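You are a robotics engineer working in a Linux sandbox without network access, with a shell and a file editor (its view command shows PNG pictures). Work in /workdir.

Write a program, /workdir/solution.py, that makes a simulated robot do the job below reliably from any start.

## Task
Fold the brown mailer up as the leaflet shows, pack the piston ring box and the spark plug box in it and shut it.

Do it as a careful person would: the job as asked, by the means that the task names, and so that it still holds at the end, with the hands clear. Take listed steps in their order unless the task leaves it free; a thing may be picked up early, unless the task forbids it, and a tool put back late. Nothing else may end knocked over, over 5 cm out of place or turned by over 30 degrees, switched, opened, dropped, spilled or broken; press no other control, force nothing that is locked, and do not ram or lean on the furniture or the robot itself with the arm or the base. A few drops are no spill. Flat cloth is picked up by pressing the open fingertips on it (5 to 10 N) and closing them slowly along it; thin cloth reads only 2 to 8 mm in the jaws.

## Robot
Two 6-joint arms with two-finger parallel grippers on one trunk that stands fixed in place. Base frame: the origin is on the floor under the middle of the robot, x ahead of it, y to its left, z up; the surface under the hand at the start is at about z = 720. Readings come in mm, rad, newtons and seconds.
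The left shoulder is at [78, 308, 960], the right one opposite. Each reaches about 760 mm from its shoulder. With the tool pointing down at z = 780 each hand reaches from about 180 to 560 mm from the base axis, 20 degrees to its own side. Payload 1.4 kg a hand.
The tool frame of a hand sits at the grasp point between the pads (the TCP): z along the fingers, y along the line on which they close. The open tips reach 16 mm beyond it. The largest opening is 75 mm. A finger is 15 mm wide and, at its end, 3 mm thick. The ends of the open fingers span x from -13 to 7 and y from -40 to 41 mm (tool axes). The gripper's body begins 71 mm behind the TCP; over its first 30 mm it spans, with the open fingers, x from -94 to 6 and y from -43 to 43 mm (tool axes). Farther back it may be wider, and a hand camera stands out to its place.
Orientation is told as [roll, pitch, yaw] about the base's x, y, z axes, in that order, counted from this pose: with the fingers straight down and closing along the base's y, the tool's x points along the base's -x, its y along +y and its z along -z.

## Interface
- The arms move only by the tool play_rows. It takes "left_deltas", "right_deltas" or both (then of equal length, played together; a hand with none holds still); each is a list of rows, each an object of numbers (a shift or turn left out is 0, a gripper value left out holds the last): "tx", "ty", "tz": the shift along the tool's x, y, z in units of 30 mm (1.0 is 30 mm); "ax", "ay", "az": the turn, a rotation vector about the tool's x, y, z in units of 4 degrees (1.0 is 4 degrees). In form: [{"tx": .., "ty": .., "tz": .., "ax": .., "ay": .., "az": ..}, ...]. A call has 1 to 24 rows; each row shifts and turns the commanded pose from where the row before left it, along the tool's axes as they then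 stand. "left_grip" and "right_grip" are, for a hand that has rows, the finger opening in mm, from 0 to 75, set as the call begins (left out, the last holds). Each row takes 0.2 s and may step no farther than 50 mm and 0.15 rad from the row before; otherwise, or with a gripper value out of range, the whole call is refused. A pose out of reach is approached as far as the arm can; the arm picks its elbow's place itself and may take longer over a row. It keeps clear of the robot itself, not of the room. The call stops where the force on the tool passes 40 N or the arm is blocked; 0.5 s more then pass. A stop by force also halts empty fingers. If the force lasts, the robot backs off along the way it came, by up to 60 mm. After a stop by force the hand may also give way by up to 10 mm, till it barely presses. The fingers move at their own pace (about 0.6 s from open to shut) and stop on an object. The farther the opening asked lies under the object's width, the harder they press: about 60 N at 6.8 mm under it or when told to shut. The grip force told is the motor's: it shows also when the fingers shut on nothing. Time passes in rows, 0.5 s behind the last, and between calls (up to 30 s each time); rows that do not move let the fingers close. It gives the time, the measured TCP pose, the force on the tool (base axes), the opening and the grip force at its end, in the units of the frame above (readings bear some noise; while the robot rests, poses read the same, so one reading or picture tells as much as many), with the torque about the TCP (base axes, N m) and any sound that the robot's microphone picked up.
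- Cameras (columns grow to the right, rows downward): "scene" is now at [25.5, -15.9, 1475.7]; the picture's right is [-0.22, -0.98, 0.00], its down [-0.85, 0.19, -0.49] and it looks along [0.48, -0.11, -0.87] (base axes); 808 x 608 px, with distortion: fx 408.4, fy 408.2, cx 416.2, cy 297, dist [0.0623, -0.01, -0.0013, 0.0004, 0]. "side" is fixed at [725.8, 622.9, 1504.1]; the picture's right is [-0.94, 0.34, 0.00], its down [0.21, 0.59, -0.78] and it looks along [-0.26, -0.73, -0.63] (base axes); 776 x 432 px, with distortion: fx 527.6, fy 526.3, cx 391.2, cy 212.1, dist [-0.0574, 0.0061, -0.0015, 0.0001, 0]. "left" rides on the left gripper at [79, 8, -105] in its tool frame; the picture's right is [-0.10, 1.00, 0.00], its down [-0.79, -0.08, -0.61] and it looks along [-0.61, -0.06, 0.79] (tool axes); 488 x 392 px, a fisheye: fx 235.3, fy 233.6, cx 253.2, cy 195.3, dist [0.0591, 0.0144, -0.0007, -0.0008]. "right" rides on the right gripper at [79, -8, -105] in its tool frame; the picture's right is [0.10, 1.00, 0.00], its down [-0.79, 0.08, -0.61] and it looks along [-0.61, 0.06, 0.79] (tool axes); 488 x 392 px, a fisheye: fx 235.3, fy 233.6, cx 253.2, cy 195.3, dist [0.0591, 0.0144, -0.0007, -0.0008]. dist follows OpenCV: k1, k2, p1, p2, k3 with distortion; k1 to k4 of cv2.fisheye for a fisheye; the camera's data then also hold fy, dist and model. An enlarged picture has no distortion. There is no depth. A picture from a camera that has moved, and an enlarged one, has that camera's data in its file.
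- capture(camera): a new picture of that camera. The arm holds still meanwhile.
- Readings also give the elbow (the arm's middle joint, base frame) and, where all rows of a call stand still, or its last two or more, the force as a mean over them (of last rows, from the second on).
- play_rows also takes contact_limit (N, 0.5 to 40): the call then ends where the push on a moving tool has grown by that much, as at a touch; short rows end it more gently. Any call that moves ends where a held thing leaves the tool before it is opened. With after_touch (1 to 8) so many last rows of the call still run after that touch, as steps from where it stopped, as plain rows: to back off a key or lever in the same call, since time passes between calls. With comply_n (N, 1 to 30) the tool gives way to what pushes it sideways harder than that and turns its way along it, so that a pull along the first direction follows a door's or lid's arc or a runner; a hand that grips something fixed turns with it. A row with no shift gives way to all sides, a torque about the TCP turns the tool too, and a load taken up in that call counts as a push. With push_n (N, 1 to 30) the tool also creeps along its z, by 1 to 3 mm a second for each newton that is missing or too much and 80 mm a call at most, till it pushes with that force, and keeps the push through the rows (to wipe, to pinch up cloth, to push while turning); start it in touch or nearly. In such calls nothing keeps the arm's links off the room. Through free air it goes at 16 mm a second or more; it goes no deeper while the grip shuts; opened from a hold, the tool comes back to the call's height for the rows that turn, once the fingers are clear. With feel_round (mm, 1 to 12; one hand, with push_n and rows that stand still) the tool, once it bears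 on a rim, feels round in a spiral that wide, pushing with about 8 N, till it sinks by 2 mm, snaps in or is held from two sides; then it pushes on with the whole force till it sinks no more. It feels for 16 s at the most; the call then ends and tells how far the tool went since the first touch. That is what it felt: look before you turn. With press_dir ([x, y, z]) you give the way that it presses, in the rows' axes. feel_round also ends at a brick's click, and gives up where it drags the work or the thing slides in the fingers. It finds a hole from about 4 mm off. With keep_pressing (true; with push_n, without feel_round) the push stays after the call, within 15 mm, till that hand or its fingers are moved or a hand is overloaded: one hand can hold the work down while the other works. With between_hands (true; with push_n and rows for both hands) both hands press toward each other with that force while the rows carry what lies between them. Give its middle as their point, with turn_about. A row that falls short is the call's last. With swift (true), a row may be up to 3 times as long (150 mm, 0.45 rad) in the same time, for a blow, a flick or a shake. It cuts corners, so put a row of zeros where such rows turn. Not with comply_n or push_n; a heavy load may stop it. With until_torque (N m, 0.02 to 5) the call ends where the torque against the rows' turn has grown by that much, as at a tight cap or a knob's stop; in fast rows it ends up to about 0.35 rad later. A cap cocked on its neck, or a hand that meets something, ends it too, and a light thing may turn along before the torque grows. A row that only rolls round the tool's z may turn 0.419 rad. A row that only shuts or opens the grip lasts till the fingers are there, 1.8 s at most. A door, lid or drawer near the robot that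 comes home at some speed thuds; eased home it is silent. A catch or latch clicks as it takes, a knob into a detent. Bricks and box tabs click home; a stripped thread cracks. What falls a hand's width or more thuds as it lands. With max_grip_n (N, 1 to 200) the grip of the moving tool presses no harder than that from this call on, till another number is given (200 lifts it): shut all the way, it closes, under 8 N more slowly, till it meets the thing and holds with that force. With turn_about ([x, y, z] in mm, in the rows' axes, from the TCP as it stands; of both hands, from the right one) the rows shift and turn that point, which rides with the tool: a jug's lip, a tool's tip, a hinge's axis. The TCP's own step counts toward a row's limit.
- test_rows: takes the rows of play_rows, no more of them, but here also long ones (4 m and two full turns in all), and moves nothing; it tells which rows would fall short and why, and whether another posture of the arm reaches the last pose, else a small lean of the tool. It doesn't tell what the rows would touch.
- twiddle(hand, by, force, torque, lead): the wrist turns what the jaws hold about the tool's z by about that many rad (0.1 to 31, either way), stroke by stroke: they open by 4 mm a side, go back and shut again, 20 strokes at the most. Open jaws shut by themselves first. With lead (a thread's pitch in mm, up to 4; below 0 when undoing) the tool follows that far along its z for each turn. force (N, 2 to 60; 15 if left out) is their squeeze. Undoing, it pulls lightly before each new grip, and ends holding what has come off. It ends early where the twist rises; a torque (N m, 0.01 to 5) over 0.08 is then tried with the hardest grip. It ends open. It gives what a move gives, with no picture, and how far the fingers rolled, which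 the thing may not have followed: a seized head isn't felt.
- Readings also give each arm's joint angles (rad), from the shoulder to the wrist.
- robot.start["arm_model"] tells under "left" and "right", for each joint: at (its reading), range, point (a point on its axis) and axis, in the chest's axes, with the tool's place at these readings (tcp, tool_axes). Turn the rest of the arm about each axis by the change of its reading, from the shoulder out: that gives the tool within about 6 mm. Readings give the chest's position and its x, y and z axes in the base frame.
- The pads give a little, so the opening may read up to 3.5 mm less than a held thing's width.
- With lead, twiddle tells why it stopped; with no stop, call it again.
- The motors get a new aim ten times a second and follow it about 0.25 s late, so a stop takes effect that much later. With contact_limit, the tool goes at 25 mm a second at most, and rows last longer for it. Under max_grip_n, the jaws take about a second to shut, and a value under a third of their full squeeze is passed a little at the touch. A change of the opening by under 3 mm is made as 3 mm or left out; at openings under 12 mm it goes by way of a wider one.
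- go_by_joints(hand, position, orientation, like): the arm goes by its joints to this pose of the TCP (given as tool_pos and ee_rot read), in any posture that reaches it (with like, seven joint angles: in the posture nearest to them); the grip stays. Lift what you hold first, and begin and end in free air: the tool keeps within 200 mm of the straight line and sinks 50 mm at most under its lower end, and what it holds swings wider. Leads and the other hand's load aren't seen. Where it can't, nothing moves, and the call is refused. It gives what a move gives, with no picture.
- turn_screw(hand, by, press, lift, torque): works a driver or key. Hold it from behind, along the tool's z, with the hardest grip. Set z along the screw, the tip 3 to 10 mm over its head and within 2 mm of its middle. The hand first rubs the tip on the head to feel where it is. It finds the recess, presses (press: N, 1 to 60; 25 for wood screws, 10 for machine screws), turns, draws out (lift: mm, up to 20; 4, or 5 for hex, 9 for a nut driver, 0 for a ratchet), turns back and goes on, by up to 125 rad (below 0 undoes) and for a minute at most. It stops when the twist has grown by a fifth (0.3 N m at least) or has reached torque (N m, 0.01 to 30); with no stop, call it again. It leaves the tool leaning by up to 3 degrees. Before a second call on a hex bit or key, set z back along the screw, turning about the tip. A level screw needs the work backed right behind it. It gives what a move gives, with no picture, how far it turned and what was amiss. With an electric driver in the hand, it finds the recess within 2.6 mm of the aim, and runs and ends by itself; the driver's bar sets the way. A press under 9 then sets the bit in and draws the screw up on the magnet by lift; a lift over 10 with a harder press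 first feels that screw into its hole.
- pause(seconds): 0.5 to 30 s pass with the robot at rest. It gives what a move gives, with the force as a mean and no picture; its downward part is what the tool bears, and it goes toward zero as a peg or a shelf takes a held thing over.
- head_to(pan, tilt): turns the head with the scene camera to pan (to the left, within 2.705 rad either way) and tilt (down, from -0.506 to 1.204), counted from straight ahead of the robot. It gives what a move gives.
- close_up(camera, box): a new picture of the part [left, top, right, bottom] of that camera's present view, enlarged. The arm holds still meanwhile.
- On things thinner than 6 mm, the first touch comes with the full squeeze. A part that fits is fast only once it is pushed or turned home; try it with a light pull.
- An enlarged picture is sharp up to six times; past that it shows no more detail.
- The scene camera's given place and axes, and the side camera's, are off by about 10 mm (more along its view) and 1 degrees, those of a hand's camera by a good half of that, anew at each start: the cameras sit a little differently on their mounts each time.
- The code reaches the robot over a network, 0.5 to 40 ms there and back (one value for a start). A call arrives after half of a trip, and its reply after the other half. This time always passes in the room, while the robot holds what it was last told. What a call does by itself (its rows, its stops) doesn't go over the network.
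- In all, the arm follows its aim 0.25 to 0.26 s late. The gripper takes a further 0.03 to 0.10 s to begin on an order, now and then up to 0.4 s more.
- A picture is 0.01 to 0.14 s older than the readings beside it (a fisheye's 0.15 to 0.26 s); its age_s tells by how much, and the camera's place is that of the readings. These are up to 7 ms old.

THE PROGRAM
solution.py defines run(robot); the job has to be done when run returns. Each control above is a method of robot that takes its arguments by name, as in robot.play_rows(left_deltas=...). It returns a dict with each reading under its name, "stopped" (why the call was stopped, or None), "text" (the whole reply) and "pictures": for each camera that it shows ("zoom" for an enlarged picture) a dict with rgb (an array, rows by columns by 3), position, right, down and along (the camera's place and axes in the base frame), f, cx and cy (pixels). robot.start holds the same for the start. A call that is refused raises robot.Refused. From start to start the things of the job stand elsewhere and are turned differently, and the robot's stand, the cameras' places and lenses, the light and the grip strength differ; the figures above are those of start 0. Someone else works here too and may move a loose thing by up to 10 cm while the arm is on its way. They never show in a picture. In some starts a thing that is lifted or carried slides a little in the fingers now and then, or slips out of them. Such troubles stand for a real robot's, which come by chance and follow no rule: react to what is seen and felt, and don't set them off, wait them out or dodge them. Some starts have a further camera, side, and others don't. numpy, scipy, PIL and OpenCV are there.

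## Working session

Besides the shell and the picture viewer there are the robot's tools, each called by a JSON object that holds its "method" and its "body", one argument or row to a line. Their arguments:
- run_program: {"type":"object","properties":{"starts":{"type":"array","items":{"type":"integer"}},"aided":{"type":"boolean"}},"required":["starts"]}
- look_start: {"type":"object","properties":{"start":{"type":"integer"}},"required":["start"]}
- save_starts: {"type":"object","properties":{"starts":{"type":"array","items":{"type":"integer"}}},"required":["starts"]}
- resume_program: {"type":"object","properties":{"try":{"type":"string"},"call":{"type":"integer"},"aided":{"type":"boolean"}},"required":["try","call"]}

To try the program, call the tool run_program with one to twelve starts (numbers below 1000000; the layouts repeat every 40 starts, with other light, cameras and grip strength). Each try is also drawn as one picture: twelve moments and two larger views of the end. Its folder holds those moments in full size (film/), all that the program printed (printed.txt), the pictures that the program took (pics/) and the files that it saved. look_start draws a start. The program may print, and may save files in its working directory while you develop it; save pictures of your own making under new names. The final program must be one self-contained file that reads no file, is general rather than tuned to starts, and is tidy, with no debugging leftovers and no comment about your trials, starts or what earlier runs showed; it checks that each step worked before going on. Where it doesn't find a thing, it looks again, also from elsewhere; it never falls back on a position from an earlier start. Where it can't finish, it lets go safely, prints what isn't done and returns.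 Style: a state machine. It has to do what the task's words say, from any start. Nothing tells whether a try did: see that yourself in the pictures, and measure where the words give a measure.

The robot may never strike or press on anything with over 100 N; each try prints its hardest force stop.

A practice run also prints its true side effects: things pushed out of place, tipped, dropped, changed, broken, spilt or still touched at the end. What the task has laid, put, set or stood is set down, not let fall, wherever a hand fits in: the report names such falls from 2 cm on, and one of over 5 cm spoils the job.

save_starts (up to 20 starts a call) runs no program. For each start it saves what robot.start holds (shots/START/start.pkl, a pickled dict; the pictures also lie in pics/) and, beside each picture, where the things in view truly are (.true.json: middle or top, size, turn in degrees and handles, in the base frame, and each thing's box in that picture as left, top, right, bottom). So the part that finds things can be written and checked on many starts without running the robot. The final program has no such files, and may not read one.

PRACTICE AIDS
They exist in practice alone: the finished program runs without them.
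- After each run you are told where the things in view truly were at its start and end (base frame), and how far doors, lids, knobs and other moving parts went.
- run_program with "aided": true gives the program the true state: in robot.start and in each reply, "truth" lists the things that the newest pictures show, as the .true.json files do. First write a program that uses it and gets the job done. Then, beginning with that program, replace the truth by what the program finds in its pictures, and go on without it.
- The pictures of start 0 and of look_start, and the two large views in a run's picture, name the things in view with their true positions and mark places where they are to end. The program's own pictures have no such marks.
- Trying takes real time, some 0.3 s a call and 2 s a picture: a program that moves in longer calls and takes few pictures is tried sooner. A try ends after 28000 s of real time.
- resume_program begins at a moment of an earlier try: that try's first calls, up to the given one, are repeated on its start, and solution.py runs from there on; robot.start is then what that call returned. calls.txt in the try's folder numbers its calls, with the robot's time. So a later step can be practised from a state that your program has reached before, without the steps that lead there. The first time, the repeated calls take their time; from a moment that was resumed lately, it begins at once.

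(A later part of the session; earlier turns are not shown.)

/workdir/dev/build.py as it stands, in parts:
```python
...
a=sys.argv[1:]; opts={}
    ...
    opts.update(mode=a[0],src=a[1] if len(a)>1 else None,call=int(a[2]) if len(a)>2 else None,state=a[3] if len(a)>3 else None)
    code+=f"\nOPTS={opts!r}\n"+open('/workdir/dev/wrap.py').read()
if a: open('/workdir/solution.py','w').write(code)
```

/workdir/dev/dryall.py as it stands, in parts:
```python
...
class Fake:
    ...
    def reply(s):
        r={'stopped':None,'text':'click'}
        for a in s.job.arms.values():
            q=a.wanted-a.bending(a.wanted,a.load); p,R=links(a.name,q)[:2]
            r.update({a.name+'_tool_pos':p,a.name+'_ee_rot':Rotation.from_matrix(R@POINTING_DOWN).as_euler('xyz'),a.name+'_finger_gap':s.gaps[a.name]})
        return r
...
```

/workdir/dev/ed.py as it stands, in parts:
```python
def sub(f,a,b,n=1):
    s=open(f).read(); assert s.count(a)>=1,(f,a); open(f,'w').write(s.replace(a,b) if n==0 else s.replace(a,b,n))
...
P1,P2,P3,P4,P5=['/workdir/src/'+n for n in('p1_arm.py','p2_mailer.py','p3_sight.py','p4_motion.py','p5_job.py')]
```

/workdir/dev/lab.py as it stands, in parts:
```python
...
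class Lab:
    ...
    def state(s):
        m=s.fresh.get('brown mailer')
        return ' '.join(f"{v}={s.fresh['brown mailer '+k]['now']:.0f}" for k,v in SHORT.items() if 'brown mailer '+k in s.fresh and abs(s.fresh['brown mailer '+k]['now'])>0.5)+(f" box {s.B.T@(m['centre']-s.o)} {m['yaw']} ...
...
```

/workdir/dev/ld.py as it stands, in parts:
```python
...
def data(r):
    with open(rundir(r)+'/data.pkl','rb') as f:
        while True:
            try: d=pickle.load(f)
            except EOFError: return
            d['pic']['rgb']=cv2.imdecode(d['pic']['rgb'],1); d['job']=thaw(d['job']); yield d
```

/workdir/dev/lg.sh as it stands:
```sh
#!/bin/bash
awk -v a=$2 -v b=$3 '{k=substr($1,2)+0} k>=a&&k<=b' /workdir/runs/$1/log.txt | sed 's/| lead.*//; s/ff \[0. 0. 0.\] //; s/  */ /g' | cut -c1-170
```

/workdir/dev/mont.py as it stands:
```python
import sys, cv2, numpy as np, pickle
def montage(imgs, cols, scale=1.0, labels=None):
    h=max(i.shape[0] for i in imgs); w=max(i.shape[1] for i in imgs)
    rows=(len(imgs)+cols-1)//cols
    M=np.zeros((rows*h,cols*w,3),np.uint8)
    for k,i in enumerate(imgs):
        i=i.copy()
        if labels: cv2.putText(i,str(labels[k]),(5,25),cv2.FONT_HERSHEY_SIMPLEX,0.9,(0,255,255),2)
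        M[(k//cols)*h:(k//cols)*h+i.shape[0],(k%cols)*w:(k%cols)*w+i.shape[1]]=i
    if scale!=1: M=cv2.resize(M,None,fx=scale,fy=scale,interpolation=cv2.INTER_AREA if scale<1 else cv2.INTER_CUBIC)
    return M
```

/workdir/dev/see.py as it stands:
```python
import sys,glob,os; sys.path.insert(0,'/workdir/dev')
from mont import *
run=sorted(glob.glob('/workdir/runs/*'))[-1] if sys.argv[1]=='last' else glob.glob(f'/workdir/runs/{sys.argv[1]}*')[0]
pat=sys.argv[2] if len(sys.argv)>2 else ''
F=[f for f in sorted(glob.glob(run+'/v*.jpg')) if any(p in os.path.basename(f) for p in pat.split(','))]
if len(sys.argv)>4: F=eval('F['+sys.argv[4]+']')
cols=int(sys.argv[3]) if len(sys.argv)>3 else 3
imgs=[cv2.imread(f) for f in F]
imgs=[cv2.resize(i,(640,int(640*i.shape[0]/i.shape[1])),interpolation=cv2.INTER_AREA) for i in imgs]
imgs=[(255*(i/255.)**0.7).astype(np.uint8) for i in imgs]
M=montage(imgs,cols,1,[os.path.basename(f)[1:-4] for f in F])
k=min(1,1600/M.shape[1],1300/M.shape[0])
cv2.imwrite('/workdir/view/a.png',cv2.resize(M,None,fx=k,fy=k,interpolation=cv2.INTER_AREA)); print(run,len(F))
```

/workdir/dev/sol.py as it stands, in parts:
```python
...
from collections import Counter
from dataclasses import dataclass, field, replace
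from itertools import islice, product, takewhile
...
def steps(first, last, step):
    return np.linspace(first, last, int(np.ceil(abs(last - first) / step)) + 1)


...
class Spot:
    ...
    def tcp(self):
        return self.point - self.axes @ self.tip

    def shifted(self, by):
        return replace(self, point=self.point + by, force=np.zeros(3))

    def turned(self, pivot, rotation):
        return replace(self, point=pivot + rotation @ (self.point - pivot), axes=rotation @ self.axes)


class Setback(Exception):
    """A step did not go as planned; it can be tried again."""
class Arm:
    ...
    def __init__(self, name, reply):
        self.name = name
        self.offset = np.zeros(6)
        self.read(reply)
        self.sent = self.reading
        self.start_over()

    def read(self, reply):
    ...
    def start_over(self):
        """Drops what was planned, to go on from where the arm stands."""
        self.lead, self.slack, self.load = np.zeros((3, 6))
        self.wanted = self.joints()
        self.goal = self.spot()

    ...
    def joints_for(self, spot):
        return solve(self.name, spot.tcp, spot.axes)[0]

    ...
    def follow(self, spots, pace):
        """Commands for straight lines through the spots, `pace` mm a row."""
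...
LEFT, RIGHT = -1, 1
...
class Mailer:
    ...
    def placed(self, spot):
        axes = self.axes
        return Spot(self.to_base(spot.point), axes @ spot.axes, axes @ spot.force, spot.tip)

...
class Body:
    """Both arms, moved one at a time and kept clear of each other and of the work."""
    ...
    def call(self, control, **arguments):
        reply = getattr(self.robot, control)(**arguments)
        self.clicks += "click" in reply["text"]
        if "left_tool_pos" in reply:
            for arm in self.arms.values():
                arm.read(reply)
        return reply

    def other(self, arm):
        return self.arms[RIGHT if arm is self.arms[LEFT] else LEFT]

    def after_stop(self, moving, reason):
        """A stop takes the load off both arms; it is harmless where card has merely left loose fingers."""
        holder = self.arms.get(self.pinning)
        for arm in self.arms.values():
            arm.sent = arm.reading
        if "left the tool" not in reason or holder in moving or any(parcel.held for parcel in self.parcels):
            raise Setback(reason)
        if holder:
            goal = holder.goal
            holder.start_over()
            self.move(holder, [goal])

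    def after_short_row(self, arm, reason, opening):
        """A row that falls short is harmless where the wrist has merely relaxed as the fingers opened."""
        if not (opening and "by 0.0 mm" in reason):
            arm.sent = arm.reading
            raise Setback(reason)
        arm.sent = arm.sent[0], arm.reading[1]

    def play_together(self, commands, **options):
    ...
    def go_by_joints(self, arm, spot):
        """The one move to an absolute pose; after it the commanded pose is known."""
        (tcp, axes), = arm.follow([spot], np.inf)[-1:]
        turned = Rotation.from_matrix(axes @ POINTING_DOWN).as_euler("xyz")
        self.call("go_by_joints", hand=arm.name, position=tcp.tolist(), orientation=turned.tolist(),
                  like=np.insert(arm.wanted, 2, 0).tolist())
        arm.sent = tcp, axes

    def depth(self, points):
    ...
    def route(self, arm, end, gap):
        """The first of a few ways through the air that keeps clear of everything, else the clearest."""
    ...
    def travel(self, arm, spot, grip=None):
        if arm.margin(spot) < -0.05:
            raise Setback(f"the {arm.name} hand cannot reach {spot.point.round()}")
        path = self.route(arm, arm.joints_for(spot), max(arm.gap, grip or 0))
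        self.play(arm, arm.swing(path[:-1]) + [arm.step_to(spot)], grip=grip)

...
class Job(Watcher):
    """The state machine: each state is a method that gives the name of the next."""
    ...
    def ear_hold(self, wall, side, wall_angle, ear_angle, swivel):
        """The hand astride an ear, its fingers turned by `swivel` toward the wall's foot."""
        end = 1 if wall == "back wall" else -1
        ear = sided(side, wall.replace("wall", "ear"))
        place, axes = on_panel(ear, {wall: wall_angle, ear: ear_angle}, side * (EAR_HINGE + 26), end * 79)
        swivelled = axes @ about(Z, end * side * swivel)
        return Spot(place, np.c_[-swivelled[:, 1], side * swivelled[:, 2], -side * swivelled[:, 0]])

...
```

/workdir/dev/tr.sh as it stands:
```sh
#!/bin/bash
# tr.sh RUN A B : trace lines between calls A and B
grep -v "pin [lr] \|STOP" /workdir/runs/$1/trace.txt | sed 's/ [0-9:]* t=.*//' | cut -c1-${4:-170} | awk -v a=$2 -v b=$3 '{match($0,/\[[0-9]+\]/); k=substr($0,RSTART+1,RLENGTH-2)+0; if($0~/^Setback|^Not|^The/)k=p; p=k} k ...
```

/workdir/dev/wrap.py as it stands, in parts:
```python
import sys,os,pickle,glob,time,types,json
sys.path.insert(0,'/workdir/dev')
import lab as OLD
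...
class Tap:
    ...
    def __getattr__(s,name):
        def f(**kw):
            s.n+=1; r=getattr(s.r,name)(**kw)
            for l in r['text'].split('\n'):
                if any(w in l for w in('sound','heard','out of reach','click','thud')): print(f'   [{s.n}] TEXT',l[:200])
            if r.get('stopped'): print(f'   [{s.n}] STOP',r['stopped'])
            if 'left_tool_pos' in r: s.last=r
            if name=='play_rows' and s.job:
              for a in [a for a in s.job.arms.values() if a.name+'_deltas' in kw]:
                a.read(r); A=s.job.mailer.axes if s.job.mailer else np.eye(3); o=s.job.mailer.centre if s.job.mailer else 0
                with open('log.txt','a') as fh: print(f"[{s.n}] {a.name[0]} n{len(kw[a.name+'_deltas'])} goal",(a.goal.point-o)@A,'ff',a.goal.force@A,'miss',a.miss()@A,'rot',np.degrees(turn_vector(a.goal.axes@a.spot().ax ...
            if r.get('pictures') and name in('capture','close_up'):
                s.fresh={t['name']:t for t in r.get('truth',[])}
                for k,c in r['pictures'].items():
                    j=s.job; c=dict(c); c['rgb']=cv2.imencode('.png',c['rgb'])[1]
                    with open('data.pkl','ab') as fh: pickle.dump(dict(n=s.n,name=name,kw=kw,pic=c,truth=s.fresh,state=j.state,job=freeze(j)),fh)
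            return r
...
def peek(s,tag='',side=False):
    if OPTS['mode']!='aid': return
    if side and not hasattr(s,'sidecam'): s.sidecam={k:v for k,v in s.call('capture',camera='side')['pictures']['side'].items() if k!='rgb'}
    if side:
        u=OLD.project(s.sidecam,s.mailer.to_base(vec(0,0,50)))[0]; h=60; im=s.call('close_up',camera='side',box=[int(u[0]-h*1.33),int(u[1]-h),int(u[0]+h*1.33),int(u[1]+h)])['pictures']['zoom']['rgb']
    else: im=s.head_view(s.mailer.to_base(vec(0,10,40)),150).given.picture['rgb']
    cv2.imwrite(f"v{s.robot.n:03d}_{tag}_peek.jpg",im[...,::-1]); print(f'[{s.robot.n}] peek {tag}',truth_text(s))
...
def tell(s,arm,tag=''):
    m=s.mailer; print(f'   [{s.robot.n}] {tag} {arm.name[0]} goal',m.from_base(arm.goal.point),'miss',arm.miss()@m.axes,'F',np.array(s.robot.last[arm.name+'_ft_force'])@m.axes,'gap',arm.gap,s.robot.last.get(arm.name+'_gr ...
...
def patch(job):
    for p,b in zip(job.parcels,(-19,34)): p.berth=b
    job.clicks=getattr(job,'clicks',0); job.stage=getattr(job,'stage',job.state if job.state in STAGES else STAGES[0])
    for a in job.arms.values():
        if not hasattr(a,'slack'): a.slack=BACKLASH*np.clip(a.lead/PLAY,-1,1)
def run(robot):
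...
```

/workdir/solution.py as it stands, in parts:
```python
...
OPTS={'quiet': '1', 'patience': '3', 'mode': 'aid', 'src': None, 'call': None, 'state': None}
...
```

```bash
cd /workdir; for s in 1 8 16 22; do l=$(grep "STOP" runs/081_start$s/trace.txt | grep "passed its" | head -1); echo "S$s $l" | cut -c1-130; n=$(echo "$l" | sed 's/.*\[\([0-9]*\)\] STOP.*/\1/'); dev/tr.sh 081_start$s $((n-14)) $((n+16)) 150 | head -8; dev/lg.sh 081_start$s $((n-2)) $((n+1)); done; grep -h "pin r" runs/081_start{1,8,16,22}/trace.txt | head -12
```

```text
S1    [232] STOP stopped in row 16 (right hand): the force on the tool passed its limit at 40 N (the readings are from after the s
[224] LOOK 0.93 box 390,9,0 -94 t0 | B=65 lfe=21 lbe=-3 rbe=-10
Setback in front_wall: stopped in row 16 (right hand): the force on the tool passed its limit at 40 N (the readings are from after the stop); the comm
== [232] recover
[241] LOOK 0.30 box 405,5,0 -100 t0 | lfe=22
[241] LOOK 0.90 box 405,5,0 -100 t0 | lfe=22
== [243] park
== [243] drag
   [243] leg [np.float64(0.32)] [((-180, 0), -90), ((180, 0), -90)]
[230] l n6 goal [-104.2 -78.9 15.8] miss [1.7 1.2 0.4] rot [-0. 0.5 0. ] F [-0.9 1.3 -2.2] g 29.9 0.1 
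[231] l n2 goal [-104.2 -78.9 15.8] miss [ 0.8 1. -0.7] rot [ 0. 0.7 -0. ] F [-0.2 1.3 0.1] g 3.1 1.4 
[232] l n16 goal [-104.2 -36.3 29.9] miss [ 2.1 0.8 -2.8] rot [-3.3 0.7 3.5] F [-0.2 -2.2 0.2] g 5.9 3.0 
[233] l n2 goal [-105.3 -37.5 32. ] miss [-0.3 -1.6 -0.4] rot [ 0.2 0. -0.6] F [-0.1 -0.3 0.6] g 25.7 0.2 
S8    [175] STOP stopped in row 13 (right hand): the force on the tool passed its limit at 40 N (the readings are from after the s
[167] LOOK 0.90 box 394,17,0 -90 t0 | B=65 lfe=15 lbe=-3 rbe=-10
Setback in front_wall: stopped in row 13 (right hand): the force on the tool passed its limit at 40 N (the readings are from after the stop); the comm
== [175] recover
[184] LOOK 0.88 box 392,20,0 -88 t0 | lfe=17
== [186] park
== [186] drag
== [186] front_wall
[173] l n6 goal [-104.2 -79. 15.6] miss [0.1 2.2 0.9] rot [ 0.2 0.2 -0. ] F [-1.3 0.4 0.2] g 30.0 0.0 
[174] l n2 goal [-104.2 -79. 15.6] miss [0.3 2.5 0.9] rot [ 0.3 0.1 -0. ] F [-0.7 0.7 -1.6] g 4.2 0.3 
[175] l n16 goal [-104.2 -36.3 29.9] miss [-2.4 25.4 -5.8] rot [-25.7 12.5 4.2] F [ 1.6 -2.1 3.8] g 3.0 34.2 
[176] l n2 goal [-100.8 -62. 35.1] miss [-1.7 -3.4 -2.7] rot [-0.6 0.5 -0.1] F [0.4 0.5 2.2] g 23.2 0.0 
S16    [122] STOP stopped in row 16 (right hand): the force on the tool passed its limit at 40 N (the readings are from after the 
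[113] LOOK 0.94 box 403,4,0 -91 t0 | lbe=24
Setback in back_wall: stopped in row 16 (right hand): the force on the tool passed its limit at 40 N (the readings are from after the stop); the comma
== [122] recover
[131] LOOK 0.25 box 388,1,0 -85 t0 | 
[131] LOOK 0.96 box 388,1,0 -85 t0 | 
== [133] park
== [133] drag
== [133] back_wall
[120] l n6 goal [-104.2 79. 15.6] miss [1.4 2.8 1.6] rot [0.4 0.2 0.3] F [-0.3 0.9 0. ] g 30.0 0.1 
[121] l n2 goal [-104.2 79. 15.6] miss [0.2 3.4 0.6] rot [0.4 0.1 0.3] F [-0.6 2.1 -1.7] g 3.1 1.0 
[122] l n16 goal [-104.2 36.3 29.9] miss [ 3.1 -6.5 0.4] rot [10.5 3.7 -3.2] F [ 0.5 -1.1 0.1] g 2.2 36.9 
[123] l n2 goal [-106.5 42.7 30.2] miss [-0.2 0.2 0.2] rot [-0.1 -0.1 0. ] F [ 0.8 0.5 -0.2] g 22.3 1.2 
S22    [146] STOP stopped in row 10 (right hand): the force on the tool passed its limit at 40 N (the readings are from after the 
[139] LOOK 0.95 box 399,-34,0 -92 t0 | lbe=25
Setback in back_wall: stopped in row 10 (right hand): the force on the tool passed its limit at 40 N (the readings are from after the stop); the comma
== [146] recover
[155] LOOK 0.55 box 400,-39,14 -89 t15 | 
[155] LOOK 0.60 box 400,-39,14 -89 t15 | 
[156] LOOK 0.67 box 400,-39,14 -89 t15 | 
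[157] LOOK 0.60 box 400,-39,14 -89 t15 | 
[157] LOOK 0.60 box 400,-39,14 -89 t15 | 
[144] l n5 goal [-104.2 78.9 15.7] miss [0.6 1.5 1.8] rot [ 0.7 0.6 -0. ] F [-0.5 -0.2 -0.4] g 30.0 0.0 
[145] l n2 goal [-104.2 78.9 15.7] miss [ 0.1 0.6 -0.5] rot [ 0.1 -0. 0.1] F [ 0. -0.3 -0.5] g 3.1 1.4 
[146] l n16 goal [-104.2 36.3 29.9] miss [ -1.6 -27.6 -5.5] rot [36.9 15. -8. ] F [ 0.3 -2.4 -0.4] g 3.1 21.5 
[147] l n2 goal [-101.7 63.7 35.7] miss [ 0.7 -0.6 0.5] rot [-0.6 -0.2 0.4] F [-0.4 -0.6 0.1] g 23.4 0.1 
   [135] pin r goal [-0.   5.   2.8] miss [-0.5  0.7 -2.1] F [ 0.3 -0.4 22.9] gap 0.0 44.1
   [177] pin r goal [190.    0.    2.8] miss [-3.2  3.7 -1.5] F [ 0.2 -3.7 22.7] gap 66.2 0.1
   [203] pin r goal [-0.  -5.   2.8] miss [-2.2  6.4 -0.1] F [ 0.9 -0.9 24.9] gap 0.0 44.2
   [263] pin r goal [190.    0.    2.8] miss [-0.3 -2.1 -1.2] F [ 1.  -0.5 22.6] gap 65.8 0.1
   [87] pin r goal [-0.   5.   2.8] miss [-2.3 -0.5 -3.7] F [ 2.  -0.7 25.2] gap 0.0 44.3
   [132] pin r goal [190.    0.    2.8] miss [-5.2  0.2 -1.9] F [-0.  -0.1 22.6] gap 66.1 0.0
   [156] pin r goal [-0.  -5.   2.8] miss [-0.9  1.9 -0.8] F [-0.1  0.5 21.6] gap 0.0 39.5
   [192] pin r goal [190.    0.    2.8] miss [-1.2 -2.4 -2.5] F [ 0.2  1.5 21.8] gap 65.7 0.1
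   [94] pin r goal [0.  5.  2.8] miss [ 0.9  0.7 -2.3] F [-0.1 -0.2 22.6] gap 0.0 40.2
   [138] pin r goal [190.   -0.    2.8] miss [-1.2  0.7 -1.6] F [ 1.4 -2.5 21.1] gap 65.5 0.0
   [161] pin r goal [-0.  -5.   2.8] miss [-1.3  1.9 -0.3] F [-0.  -1.3 22.5] gap 0.0 40.3
   [197] pin r goal [190.   -0.    2.8] miss [-3.7  3.9 -0.1] F [-0.2 -1.5 22.8] gap 65.5 0.1
```

```bash
cd /workdir; cat dev/exp.py | head -20; cat dev/ed.py; grep "^==" runs/081_start16/trace.txt | head -8 | cut -c1-40;  grep "^==" runs/081_start22/trace.txt | head -8 | cut -c1-40; ls runs/081_start22/ | head -40; ls runs/081_start22/film
```

```text
def snap(self,arm,tag,point,half=45):
    time.sleep(.4); v=self.hand_view(arm); c=v.camera(self.belief.state); u=c.project(self.mailer.to_base(vec(*point)))
    u=np.clip(u,(half*1.25,half),(488-half*1.25,392-half))
    r=self.call('close_up',camera=arm.name,box=[int(u[0]-half*1.25),int(u[1]-half),int(u[0]+half*1.25),int(u[1]+half)])
    cv2.imwrite(f"v{self.robot.n:03d}_{tag}_peek.jpg",r['pictures']['zoom']['rgb'][...,::-1]); print(f'[{self.robot.n}] snap',tag,truth_text(self))
Job.snap=snap
def slot(self,tag,side=1):
    im=self.head_view(self.mailer.to_base(vec(side*70,0,25)),55).given.picture['rgb']
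    cv2.imwrite(f"v{self.robot.n:03d}_{tag}_peek.jpg",im[...,::-1]); print(f'[{self.robot.n}] peek {tag}',truth_text(self))
Job.slot=slot
def exp(self):
    self.hold_lid(RIGHT)
    side,hinge,stroke=LEFT,'tuck flap',TUCK_FLAP
    def spot(angle, effort=0.0, off=0.0):
        return stroke.spot(side, hinge, {**self.mailer.angles, hinge: angle}, effort, off)
    arm=self.arms[side]; first = spot(0, off=10)
    self.travel(arm, self.mailer.placed(first.shifted(-35 * first.axes[:, 2])), grip=0)
    self.sight(arm); self.work(arm, [first]); self.settle(arm, 2.5)
    for a in range(0,90,15):
        self.work(arm, [spot(angle, min(1, angle / 40)) for angle in steps(a, a+15, 6)], pace=14)
def sub(f,a,b,n=1):
    s=open(f).read(); assert s.count(a)>=1,(f,a); open(f,'w').write(s.replace(a,b) if n==0 else s.replace(a,b,n))
def between(f,a,b,new):
    s=open(f).read(); i=s.index(a); j=s.index(b,i); open(f,'w').write(s[:i]+new+s[j:])
P1,P2,P3,P4,P5=['/workdir/src/'+n for n in('p1_arm.py','p2_mailer.py','p3_sight.py','p4_motion.py','p5_job.py')]
== [0] find 19:52:27 t=0 cpu=1
== [21] park 19:53:10 t=28 cpu=5
== [57] drag 19:54:17 t=85 cpu=8
== [89] back_wall 19:55:50 t=144 cpu=15
== [122] recover 19:57:12 t=194 cpu=17
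== [133] park 19:57:45 t=215 cpu=20
== [133] drag 19:57:45 t=215 cpu=20
== [133] back_wall 19:57:45 t=215 cpu=20
== [0] find 19:52:45 t=0 cpu=1
== [21] park 19:53:29 t=29 cpu=5
== [34] recover 19:53:51 t=52 cpu=7
== [45] park 19:54:07 t=61 cpu=8
== [80] drag 19:55:12 t=118 cpu=12
== [114] back_wall 19:56:45 t=179 cpu=19
== [146] recover 19:58:04 t=226 cpu=21
== [161] park 19:58:43 t=242 cpu=31
calls.txt
data.pkl
film
film.png
log.txt
pics
printed.txt
solution.py
state.pkl
trace.txt
v005_find_scene.jpg
v006_find_scene.jpg
v008_find_left.jpg
v010_find_left.jpg
v013_find_right.jpg
v015_find_right.jpg
v023_park_left.jpg
v041_recover_scene.jpg
v048_park_right.jpg
v060_park_left.jpg
v082_drag_left.jpg
v084_drag_right.jpg
v098_drag_scene.jpg
v099_drag_scene.jpg
v101_drag_left.jpg
v103_drag_right.jpg
v113_drag_scene.jpg
v114_drag_scene.jpg
v117_back_wall_right.jpg
v121_back_wall_left.jpg
v130_back_wall_scene.jpg
v132_back_wall_left.jpg
v139_back_wall_scene.jpg
v141_back_wall_left.jpg
v155_recover_scene.jpg
v156_recover_scene.jpg
v157_recover_scene.jpg
v163_drag_left.jpg
v165_drag_right.jpg
v166_drag_scene.jpg
00_0s.png
01_40s.png
02_93s.png
03_133s.png
04_210s.png
05_290s.png
06_456s.png
07_625s.png
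08_772s.png
09_906s.png
10_1115s.png
11_1261s.png
```

```bash
cd /workdir; cat > /tmp/e1.py <<'EOF'
import sys; sys.path.insert(0,'/workdir/dev')
from ed import *
sub(P1,'''        self.sent = self.reading
        self.start_over()
''','''        self.lose_track()
        self.start_over()

    def lose_track(self):
        """After a stop the commanded pose is known only roughly, till the arm next goes to an absolute one."""
        self.sent, self.adrift = self.reading, True
''')
sub(P4,'''            arm.sent = arm.reading
        if "left the tool"''','''            arm.lose_track()
        if "left the tool"''')
sub(P4,'''        if not (opening and "by 0.0 mm" in reason):
            arm.sent = arm.reading
            raise Setback(reason)
        arm.sent = arm.sent[0], arm.reading[1]
''','''        place = arm.sent[0]
        arm.lose_track()
        if not (opening and "by 0.0 mm" in reason):
            raise Setback(reason)
        arm.sent = place, arm.reading[1]
''')
sub(P4,'''        self.call("go_by_joints", hand=arm.name, position=tcp.tolist(), orientation=turned.tolist(),
                  like=np.insert(arm.wanted, 2, 0).tolist())
        arm.sent = tcp, axes
''','''        reply = self.call("go_by_joints", hand=arm.name, position=tcp.tolist(), orientation=turned.tolist(),
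                          like=np.insert(arm.wanted, 2, 0).tolist())
        if reply["stopped"]:
            self.after_stop([arm], reply["stopped"])
        arm.sent, arm.adrift = (tcp, axes), False
''')
sub(P4,'''        path = self.route(arm, arm.joints_for(spot)''','''        if arm.adrift:
            with suppress(self.robot.Refused):
                self.go_by_joints(arm, arm.goal)
        path = self.route(arm, arm.joints_for(spot)''')
sub(P1,'from dataclasses import','from contextlib import suppress\nfrom dataclasses import')
sub('/workdir/dev/wrap.py',"        if not hasattr(a,'slack')","        a.adrift=getattr(a,'adrift',False)\n        if not hasattr(a,'slack')")
sub('/workdir/dev/wrap.py',"'g',a.gap,r[a.name+'_grip_force'],","'g',a.gap,r[a.name+'_grip_force'],'oF',round(r[s.job.other(a).name+'_ft_force'][2]),")
EOF
python3 /tmp/e1.py
cat > dev/exp.py <<'EOF'
if OPTS.get('split'):
    def work(s,arm,spots,pace=12,orig=Body.work,**o):
        if pace==8 and len(spots)>10:
            for sp in np.array_split(np.arange(len(spots)),6):
                orig(s,arm,[spots[i] for i in sp],pace,**o); s.tell(arm,'swing'); s.tell(s.other(arm),'other'); s.peek('swing')
        else: orig(s,arm,spots,pace,**o)
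    Job.work=work
EOF
cat dev/build.py; python3 dev/build.py aid 081_start22 114 --stop front_wall --split 1
```

```text
"""build.py [final | aid [TRY CALL [STATE]]] [-s STOPSTATE] : concatenates src into solution.py"""
import sys,glob,json
a=sys.argv[1:]; opts={}
while len(a)>1 and a[-2].startswith('--'): opts[a[-2][2:]]=a[-1]; a=a[:-2]
code=''.join(open(f).read() for f in sorted(glob.glob('/workdir/src/p*.py')))
open('/workdir/dev/sol.py','w').write(code)
if a and a[0]!='final':
    opts.update(mode=a[0],src=a[1] if len(a)>1 else None,call=int(a[2]) if len(a)>2 else None,state=a[3] if len(a)>3 else None)
    code+=f"\nOPTS={opts!r}\n"+open('/workdir/dev/wrap.py').read()
if a: open('/workdir/solution.py','w').write(code)
```

{"method": "resume_program", "body": {
  "try": "081_start22",
  "call": 114,
  "aided": true
}}

```text
start 22: the program ran to its end; ended at 236 s after 38 calls; force stops 0; side effects: none; picture: runs/082_start22/film.png
truly, at the start (base frame, mm): brown mailer middle [356.0, -105.0, 721.0], turned -119.0 degrees; piston ring box middle [658.0, 115.0, 728.0], turned 142.0 degrees; brown mailer inside top [360.0, -107.0, 723.0], turned -119.0 degrees; spark plug box middle [582.0, 36.0, 730.0], turned 36.0 degrees; brown mailer left inner wall middle [444.0, 53.0, 721.0], turned to -0.0 degrees (shut 90.0, open 0.0); brown mailer left front ear middle [338.0, 24.0, 721.0], turned to -0.0 degrees (shut 90.0, open 0.0); brown mailer left wall top middle [428.0, 25.0, 721.0], turned to -0.0 degrees (shut 90.0, open 0.0); brown mailer left outer wall middle [412.0, -4.0, 721.0], turned to -0.0 degrees (shut 90.0, open 0.0); brown mailer front wall middle [286.0, -66.0, 721.0], turned to 0.0 degrees (shut 90.0, open 0.0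); brown mailer right front ear middle [237.0, -158.0, 721.0], turned to -0.0 degrees (shut 90.0, open 0.0); brown mailer left back ear middle [475.0, -52.0, 721.0], turned to 0.0 degrees (shut 90.0, open 0.0); brown mailer right outer wall middle [300.0, -206.0, 721.0], turned to -0.0 degrees (shut 90.0, open 0.0); brown mailer right wall top middle [284.0, -235.0, 721.0], turned to -0.0 degrees (shut 90.0, open 0.0); brown mailer right inner wall middle [268.0, -263.0, 721.0], turned to -0.0 degrees (shut 90.0, open 0.0); brown mailer back wall middle [426.0, -144.0, 721.0], turned to -0.0 degrees (shut 90.0, open 0.0); brown mailer right back ear middle [374.0, -235.0, 721.0], turned to 0.0 degrees (shut 90.0, open 0.0)
truly, at the end (base frame, mm): brown mailer middle [388.0, -31.0, 728.0], turned -93.0 degrees; piston ring box middle [659.0, 116.0, 728.0], turned 140.0 degrees; brown mailer inside top [392.0, -32.0, 729.0], turned -93.0 degrees; spark plug box middle [648.0, 281.0, 732.0], turned -2.0 degrees; wire brush middle [332.0, -544.0, 740.0], turned -60.0 degrees; lapping stick middle [420.0, -440.0, 729.0], turned -127.0 degrees; spark plug middle [177.0, -569.0, 728.0], turned -85.0 degrees; brown mailer right inner wall middle [380.0, -211.0, 729.0], turned to 0.1 degrees (shut 90.0, open 0.0); piston middle [488.0, -601.0, 743.0], turned -105.0 degrees; brown mailer left inner wall middle [397.0, 149.0, 728.0], turned to -0.1 degrees (shut 90.0, open 0.0); brown mailer right wall top middle [381.0, -180.0, 728.0], turned to 0.1 degrees (shut 90.0, open 0.0); head nut middle [264.0, -723.0, 729.0], turned -135.0 degrees; brown mailer right front ear middle [306.0, -132.0, 738.0], turned to 1.0 degrees (shut 90.0, open 0.0); brown mailer left wall top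 middle [395.0, 117.0, 728.0], turned to 0.0 degrees (shut 90.0, open 0.0); brown mailer right outer wall middle [383.0, -147.0, 728.0], turned to 0.6 degrees (shut 90.0, open 0.0); head nut middle [246.0, -747.0, 729.0], turned -118.0 degrees
truly, parts that move: brown mailer left inner wall turns from 90 (shut) to 0 (open) degrees: -0 at the start, -0.1 to -0 on the way, -0.1 at the end; brown mailer left front ear turns from 90 (shut) to 0 (open) degrees: -0 at the start, -0 to -0 on the way, 0 at the end; brown mailer left wall top turns from 90 (shut) to 0 (open) degrees: -0 at the start, -0 to 0.1 on the way, 0 at the end; brown mailer left outer wall turns from 90 (shut) to 0 (open) degrees: -0 at the start, -0.1 to 0.4 on the way, 0.4 at the end; brown mailer front wall turns from 90 (shut) to 0 (open) degrees: 0 at the start, 0 to 1.5 on the way, 1.2 at the end; brown mailer right front ear turns from 90 (shut) to 0 (open) degrees: -0 at the start, -0 to 1 on the way, 1 at the end; brown mailer left back ear turns from 90 (shut) to 0 (open) degrees: 0 at the start, 0 to 35.5 on the way, 15.8 at the end; brown mailer right outer wall turns from 90 (shut) to 0 (open) degrees: -0 at the start, -0 to 1.2 on the way, 0.6 at the end
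== [114] back_wall 22:32:51 t=181 cpu=1
   [119] pin r goal [-0.   5.   2.8] miss [-2.3 -0.2 -1. ] F [ 2.2 -2.9 27. ] gap 0.0 41.5
[130] LOOK 0.95 box 399,-34,0 -92 t0 | lbe=12
   [136] STOP stopped in row 2 (left hand): the held thing left the tool; the commanded pose is now the measured one
   [139] swing l goal [-104.2   75.4   21.2] miss [-1.  -0.1 -0.1] F [ 0.6  3.2 -0.1] gap 3.9 5.9
   [139] other r goal [2.5 6.5 2.8] miss [ 0.8  0.3 -1.2] F [-1.9  0.9 16.9] gap 0.0 41.7
[140] peek swing box 399,-34,0 -92 t0 | B=8 lbe=33
   [141] STOP stopped in row 3 (left hand): the held thing left the tool; the commanded pose is now the measured one
   [142] STOP stopped in row 1 (left hand): the held thing left the tool; the commanded pose is now the measured one
[142] Setback in back_wall: stopped in row 1 (left hand): the held thing left the tool; the commanded pose is now the measured one
Not done: back wall, front wall, left ears, right ears, right side, left side, pack, tuck flap, first wing, second wing, shut
END 152 back_wall 22:34:02 cpu=3
```

```bash
cd /workdir; sed -n 144,148p runs/081_start22/calls.txt | cut -c1-400
```

```text
144 222.5 s play_rows
145 223.9 s play_rows
146 226.4 s play_rows
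147 227.3 s play_rows
148 229.7 s play_rows
```

```bash
cd /workdir; cat > dev/exp.py <<'EOF'
def exp(s):
    wall,side='back wall',LEFT
    def hold(angle): return s.ear_hold(wall, side, angle, 33, np.interp(angle, [10, 45, 88], [0, 21, 38]))
    arm=s.arms[side]; s.call('pause',seconds=.5)
    arm.sent=arm.follow([s.mailer.placed(hold(0).shifted(-10*X)),s.mailer.placed(hold(0))],6)[-1]
    print('before',s.robot.last['right_ft_force'],s.robot.last['right_tool_pos'],s.robot.last['left_ft_force'])
    try: s.work(arm,[hold(a) for a in steps(0,48,6)],pace=8)
    except Setback as e: print(e)
    print('after',s.robot.last['right_ft_force'],s.robot.last['right_tool_pos'],s.robot.last['left_ft_force']); s.tell(arm,'swing'); s.peek('swing'); s.peek('side',True)
    raise SystemExit
Job.exp=exp
EOF
python3 - <<'EOF'
import pickle
f=open('/workdir/runs/081_start22/data.pkl','rb'); st=pickle.load(open('/workdir/runs/081_start22/state.pkl','rb'))
while True:
    d=pickle.load(f)
    if d['n']==141: break
st[145]=d['job']; pickle.dump(st,open('/workdir/runs/081_start22/state.pkl','wb'))
EOF
ls shots/22/pics; python3 dev/build.py aid 081_start22 145 exp
```

```text
000_left.json
000_left.png
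000_left.true.json
000_right.json
000_right.png
000_right.true.json
000_scene.json
000_scene.png
000_scene.true.json
000_side.json
000_side.png
000_side.true.json
```

{"method": "resume_program", "body": {
  "try": "081_start22",
  "call": 145,
  "aided": true
}}

```text
start 22: the program ran to its end; ended at 227 s after 5 calls; force stops 0; side effects: spares mailer is still touched; spares mailer left back ear is still touched; picture: runs/083_start22/film.png
truly, at the start (base frame, mm): brown mailer middle [356.0, -105.0, 721.0], turned -119.0 degrees; piston ring box middle [658.0, 115.0, 728.0], turned 142.0 degrees; brown mailer inside top [360.0, -107.0, 723.0], turned -119.0 degrees; spark plug box middle [582.0, 36.0, 730.0], turned 36.0 degrees; brown mailer left inner wall middle [444.0, 53.0, 721.0], turned to -0.0 degrees (shut 90.0, open 0.0); brown mailer left front ear middle [338.0, 24.0, 721.0], turned to -0.0 degrees (shut 90.0, open 0.0); brown mailer left wall top middle [428.0, 25.0, 721.0], turned to -0.0 degrees (shut 90.0, open 0.0); brown mailer left outer wall middle [412.0, -4.0, 721.0], turned to -0.0 degrees (shut 90.0, open 0.0); brown mailer front wall middle [286.0, -66.0, 721.0], turned to 0.0 degrees (shut 90.0, open 0.0); brown mailer right front ear middle [237.0, -158.0, 721.0], turned to -0.0 degrees (shut 90.0, open 0.0); brown mailer left back ear middle [475.0, -52.0, 721.0], turned to 0.0 degrees (shut 90.0, open 0.0); brown mailer right outer wall middle [300.0, -206.0, 721.0], turned to -0.0 degrees (shut 90.0, open 0.0); brown mailer right wall top middle [284.0, -235.0, 721.0], turned to -0.0 degrees (shut 90.0, open 0.0); brown mailer right inner wall middle [268.0, -263.0, 721.0], turned to -0.0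 degrees (shut 90.0, open 0.0); brown mailer back wall middle [426.0, -144.0, 721.0], turned to -0.0 degrees (shut 90.0, open 0.0); brown mailer right back ear middle [374.0, -235.0, 721.0], turned to 0.0 degrees (shut 90.0, open 0.0)
truly, at the end (base frame, mm): brown mailer middle [399.0, -33.0, 721.0], turned -92.0 degrees; piston ring box middle [659.0, 116.0, 728.0], turned 140.0 degrees; brown mailer inside top [403.0, -34.0, 723.0], turned -92.0 degrees; spark plug box middle [648.0, 281.0, 732.0], turned -2.0 degrees; brown mailer left back ear middle [468.0, 64.0, 749.0], turned to 37.2 degrees (shut 90.0, open 0.0); brown mailer left outer wall middle [403.0, 82.0, 722.0], turned to 0.0 degrees (shut 90.0, open 0.0); brown mailer back wall middle [473.0, -36.0, 739.0], turned to 36.6 degrees (shut 90.0, open 0.0); brown mailer left wall top middle [405.0, 115.0, 722.0], turned to 0.1 degrees (shut 90.0, open 0.0); brown mailer front wall middle [319.0, -30.0, 722.0], turned to 0.0 degrees (shut 90.0, open 0.0); brown mailer left lid wing middle [540.0, 57.0, 786.0], turned to 0.0 degrees (shut 90.0, open 0.0); brown mailer left inner wall middle [406.0, 147.0, 722.0], turned to -0.0 degrees (shut 90.0, open 0.0); brown mailer right outer wall middle [394.0, -149.0, 722.0], turned to 0.0 degrees (shut 90.0, open 0.0); brown mailer right back ear middle [468.0, -141.0, 738.0], turned to 0.0 degrees (shut 90.0, open 0.0); brown mailer right front ear middle [316.0, -135.0, 722.0], turned to 0.0 degrees (shut 90.0, open 0.0); brown mailer left front ear middle [324.0, 74.0, 722.0], turned to 0.0 degrees (shut 90.0, open 0.0); brown mailer lid middle [536.0, -39.0, 786.0], turned to 0.0 degrees (shut 90.0, open 0.0)
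truly, parts that move: brown mailer left inner wall turns from 90 (shut) to 0 (open) degrees: -0 at the start, -0 to -0 on the way, -0 at the end; brown mailer left front ear turns from 90 (shut) to 0 (open) degrees: -0 at the start, -0 to -0 on the way, 0 at the end; brown mailer left wall top turns from 90 (shut) to 0 (open) degrees: -0 at the start, -0 to 0.1 on the way, 0.1 at the end; brown mailer left outer wall turns from 90 (shut) to 0 (open) degrees: -0 at the start, -0 to -0 on the way, 0 at the end; brown mailer front wall turns from 90 (shut) to 0 (open) degrees: 0 at the start, 0 to 0 on the way, 0 at the end; brown mailer right front ear turns from 90 (shut) to 0 (open) degrees: -0 at the start, -0 to -0 on the way, 0 at the end; brown mailer left back ear turns from 90 (shut) to 0 (open) degrees: 0 at the start, 0 to 55.8 on the way, 37.2 at the end; brown mailer right outer wall turns from 90 (shut) to 0 (open) degrees: -0 at the start, -0 to -0 on the way, 0 at the end
== [145] exp 22:39:17 t=224 cpu=1
before [-3.1, -3.4, 24.9] [402.3, -52.2, 724.9] [-1.1, 0.5, -1.2]
after [-2.8, -3.0, 26.1] [402.2, -52.2, 724.9] [3.9, -0.4, -3.4]
   [147] swing l goal [-104.2   59.    32.1] miss [ 3.5 -3.7 -0.3] F [ 0.4  3.9 -3.4] gap 5.1 20.1
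[148] peek swing box 399,-33,0 -92 t0 | B=37 lbe=37
[150] peek side box 399,-33,0 -92 t0 | B=37 lbe=37
END 150 exp 22:39:25 cpu=1
```

```bash
cd /workdir; python3 dev/see.py 083_start22 peek 2
```

```text
/workdir/runs/083_start22 2
```

View /workdir/view/a.png

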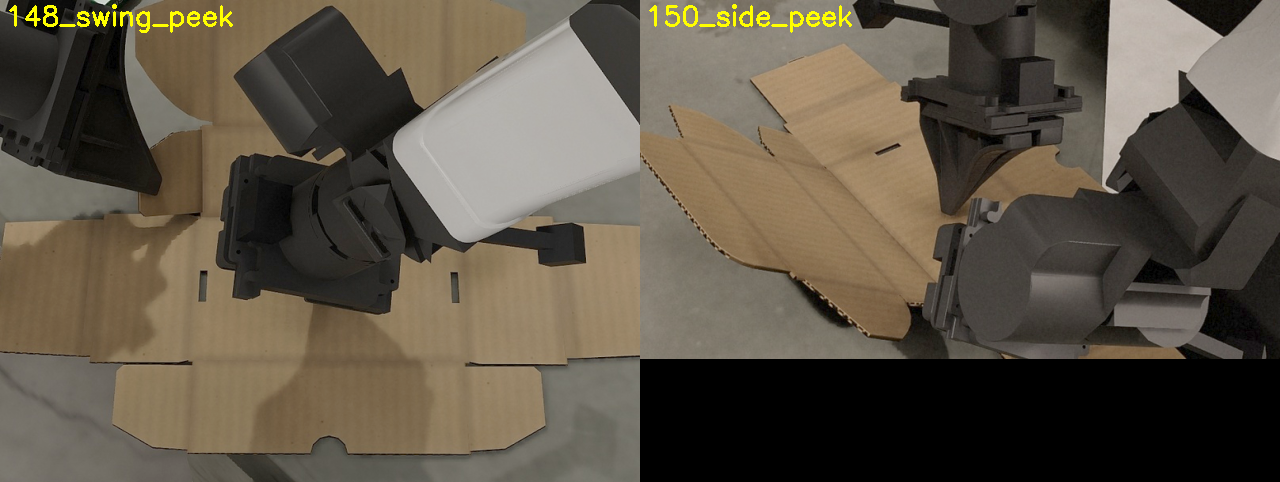

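```bash
cd /workdir; cat > dev/exp.py <<'EOF'
def exp(s):
    wall,side='back wall',LEFT
    def hold(angle): return s.ear_hold(wall, side, angle, 33, np.interp(angle, [10, 45, 88], [0, 21, 38]))
    arm=s.arms[side]; s.call('pause',seconds=.5)
    arm.sent=arm.follow([s.mailer.placed(hold(0).shifted(-10*X)),s.mailer.placed(hold(0))],6)[-1]
    for a,b in((0,54),(54,66),(66,78),(78,90)):
        try: s.work(arm,[hold(a) for a in steps(a,b,6)],pace=8)
        except Setback as e: print(e)
        print('after',b,s.robot.last['right_ft_force'],s.robot.last['right_tool_pos'],s.robot.last['left_ft_force']); s.tell(arm,'swing'); s.peek('side',True)
    raise SystemExit
Job.exp=exp
EOF
python3 dev/build.py aid 081_start22 145 exp
```

```text
(no output)
```

{"method": "resume_program", "body": {
  "try": "081_start22",
  "call": 145,
  "aided": true
}}

```text
start 22: the program ran to its end; ended at 242 s after 16 calls; force stops 0; side effects: spares mailer is still touched; spares mailer left back ear is still touched; picture: runs/084_start22/film.png
truly, at the start (base frame, mm): brown mailer middle [356.0, -105.0, 721.0], turned -119.0 degrees; piston ring box middle [658.0, 115.0, 728.0], turned 142.0 degrees; brown mailer inside top [360.0, -107.0, 723.0], turned -119.0 degrees; spark plug box middle [582.0, 36.0, 730.0], turned 36.0 degrees; brown mailer left inner wall middle [444.0, 53.0, 721.0], turned to -0.0 degrees (shut 90.0, open 0.0); brown mailer left front ear middle [338.0, 24.0, 721.0], turned to -0.0 degrees (shut 90.0, open 0.0); brown mailer left wall top middle [428.0, 25.0, 721.0], turned to -0.0 degrees (shut 90.0, open 0.0); brown mailer left outer wall middle [412.0, -4.0, 721.0], turned to -0.0 degrees (shut 90.0, open 0.0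); brown mailer front wall middle [286.0, -66.0, 721.0], turned to 0.0 degrees (shut 90.0, open 0.0); brown mailer right front ear middle [237.0, -158.0, 721.0], turned to -0.0 degrees (shut 90.0, open 0.0); brown mailer left back ear middle [475.0, -52.0, 721.0], turned to 0.0 degrees (shut 90.0, open 0.0); brown mailer right outer wall middle [300.0, -206.0, 721.0], turned to -0.0 degrees (shut 90.0, open 0.0); brown mailer right wall top middle [284.0, -235.0, 721.0], turned to -0.0 degrees (shut 90.0, open 0.0); brown mailer right inner wall middle [268.0, -263.0, 721.0], turned to -0.0 degrees (shut 90.0, open 0.0); brown mailer back wall middle [426.0, -144.0, 721.0], turned to -0.0 degrees (shut 90.0, open 0.0); brown mailer right back ear middle [374.0, -235.0, 721.0], turned to 0.0 degrees (shut 90.0, open 0.0)
truly, at the end (base frame, mm): brown mailer middle [389.0, -37.0, 721.0], turned -95.0 degrees; piston ring box middle [659.0, 116.0, 728.0], turned 140.0 degrees; brown mailer inside top [393.0, -38.0, 723.0], turned -95.0 degrees; spark plug box middle [648.0, 281.0, 732.0], turned -2.0 degrees; brown mailer left back ear middle [440.0, 59.0, 751.0], turned to 33.9 degrees (shut 90.0, open 0.0); brown mailer left outer wall middle [400.0, 78.0, 722.0], turned to 0.1 degrees (shut 90.0, open 0.0); brown mailer left wall top middle [403.0, 111.0, 722.0], turned to 0.1 degrees (shut 90.0, open 0.0); brown mailer back wall middle [444.0, -42.0, 751.0], turned to 82.7 degrees (shut 90.0, open 0.0); brown mailer left inner wall middle [405.0, 142.0, 722.0], turned to -0.0 degrees (shut 90.0, open 0.0); brown mailer left lid wing middle [462.0, 53.0, 829.0], turned to 0.0 degrees (shut 90.0, open 0.0); brown mailer front wall middle [310.0, -30.0, 722.0],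 turned to 0.6 degrees (shut 90.0, open 0.0); brown mailer lid middle [453.0, -43.0, 829.0], turned to 0.3 degrees (shut 90.0, open 0.0); brown mailer left front ear middle [320.0, 74.0, 722.0], turned to 0.0 degrees (shut 90.0, open 0.0); brown mailer right back ear middle [434.0, -146.0, 749.0], turned to 0.0 degrees (shut 90.0, open 0.0); brown mailer right outer wall middle [379.0, -152.0, 722.0], turned to 0.2 degrees (shut 90.0, open 0.0); brown mailer right front ear middle [302.0, -134.0, 722.0], turned to 0.3 degrees (shut 90.0, open 0.0)
truly, parts that move: brown mailer left inner wall turns from 90 (shut) to 0 (open) degrees: -0 at the start, -0 to -0 on the way, -0 at the end; brown mailer left front ear turns from 90 (shut) to 0 (open) degrees: -0 at the start, -0 to -0 on the way, 0 at the end; brown mailer left wall top turns from 90 (shut) to 0 (open) degrees: -0 at the start, -0 to 0.1 on the way, 0.1 at the end; brown mailer left outer wall turns from 90 (shut) to 0 (open) degrees: -0 at the start, -0 to 0.2 on the way, 0.1 at the end; brown mailer front wall turns from 90 (shut) to 0 (open) degrees: 0 at the start, 0 to 0.6 on the way, 0.6 at the end; brown mailer right front ear turns from 90 (shut) to 0 (open) degrees: -0 at the start, -0 to 0.3 on the way, 0.3 at the end; brown mailer left back ear turns from 90 (shut) to 0 (open) degrees: 0 at the start, 0 to 39 on the way, 33.9 at the end; brown mailer right outer wall turns from 90 (shut) to 0 (open) degrees: -0 at the start, -0 to 0.4 on the way, 0.2 at the end
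== [145] exp 22:40:59 t=224 cpu=1
after 54 [-2.4, -3.3, 27.0] [403.6, -51.5, 724.9] [3.1, -0.7, -2.6]
   [147] swing l goal [-104.2   55.8   32.8] miss [ 1.8 -6.4 -0.3] F [ 0.7  3.1 -2.6] gap 4.3 7.8
[149] peek side box 399,-32,0 -95 t0 | B=47 lbe=38
   [150] STOP stopped in row 3 (left hand): the held thing left the tool; the commanded pose is now the measured one
after 66 [2.6, 2.2, 16.9] [405.6, -52.9, 726.9] [1.3, 0.3, -0.1]
   [152] swing l goal [-104.2   49.2   33.2] miss [ 2.1 -4.1 -1. ] F [-0.3  1.3 -0.1] gap 4.7 9.6
[153] peek side box 397,-33,0 -95 t0 | B=58 lbe=39
   [154] STOP stopped in row 3 (left hand): the held thing left the tool; the commanded pose is now the measured one
after 78 [3.5, 2.6, 14.8] [401.4, -53.7, 727.5] [3.4, 1.3, -0.6]
   [156] swing l goal [-104.2   42.6   32.2] miss [ 1.3 -1.5 -0.1] F [-1.3  3.4 -0.6] gap 4.7 8.0
[157] peek side box 392,-35,0 -95 t0 | B=70 lbe=36
   [158] STOP stopped in row 3 (left hand): the held thing left the tool; the commanded pose is now the measured one
after 90 [0.5, 1.0, 21.0] [401.2, -56.0, 727.7] [0.7, -0.7, -0.1]
   [160] swing l goal [-104.2   36.3   29.9] miss [ 1.3 -0.3  0.8] F [ 0.7  0.7 -0.1] gap 4.7 7.2
[161] peek side box 389,-37,0 -95 t0 | B=83 lbe=34
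END 161 exp 22:41:37 cpu=1
```

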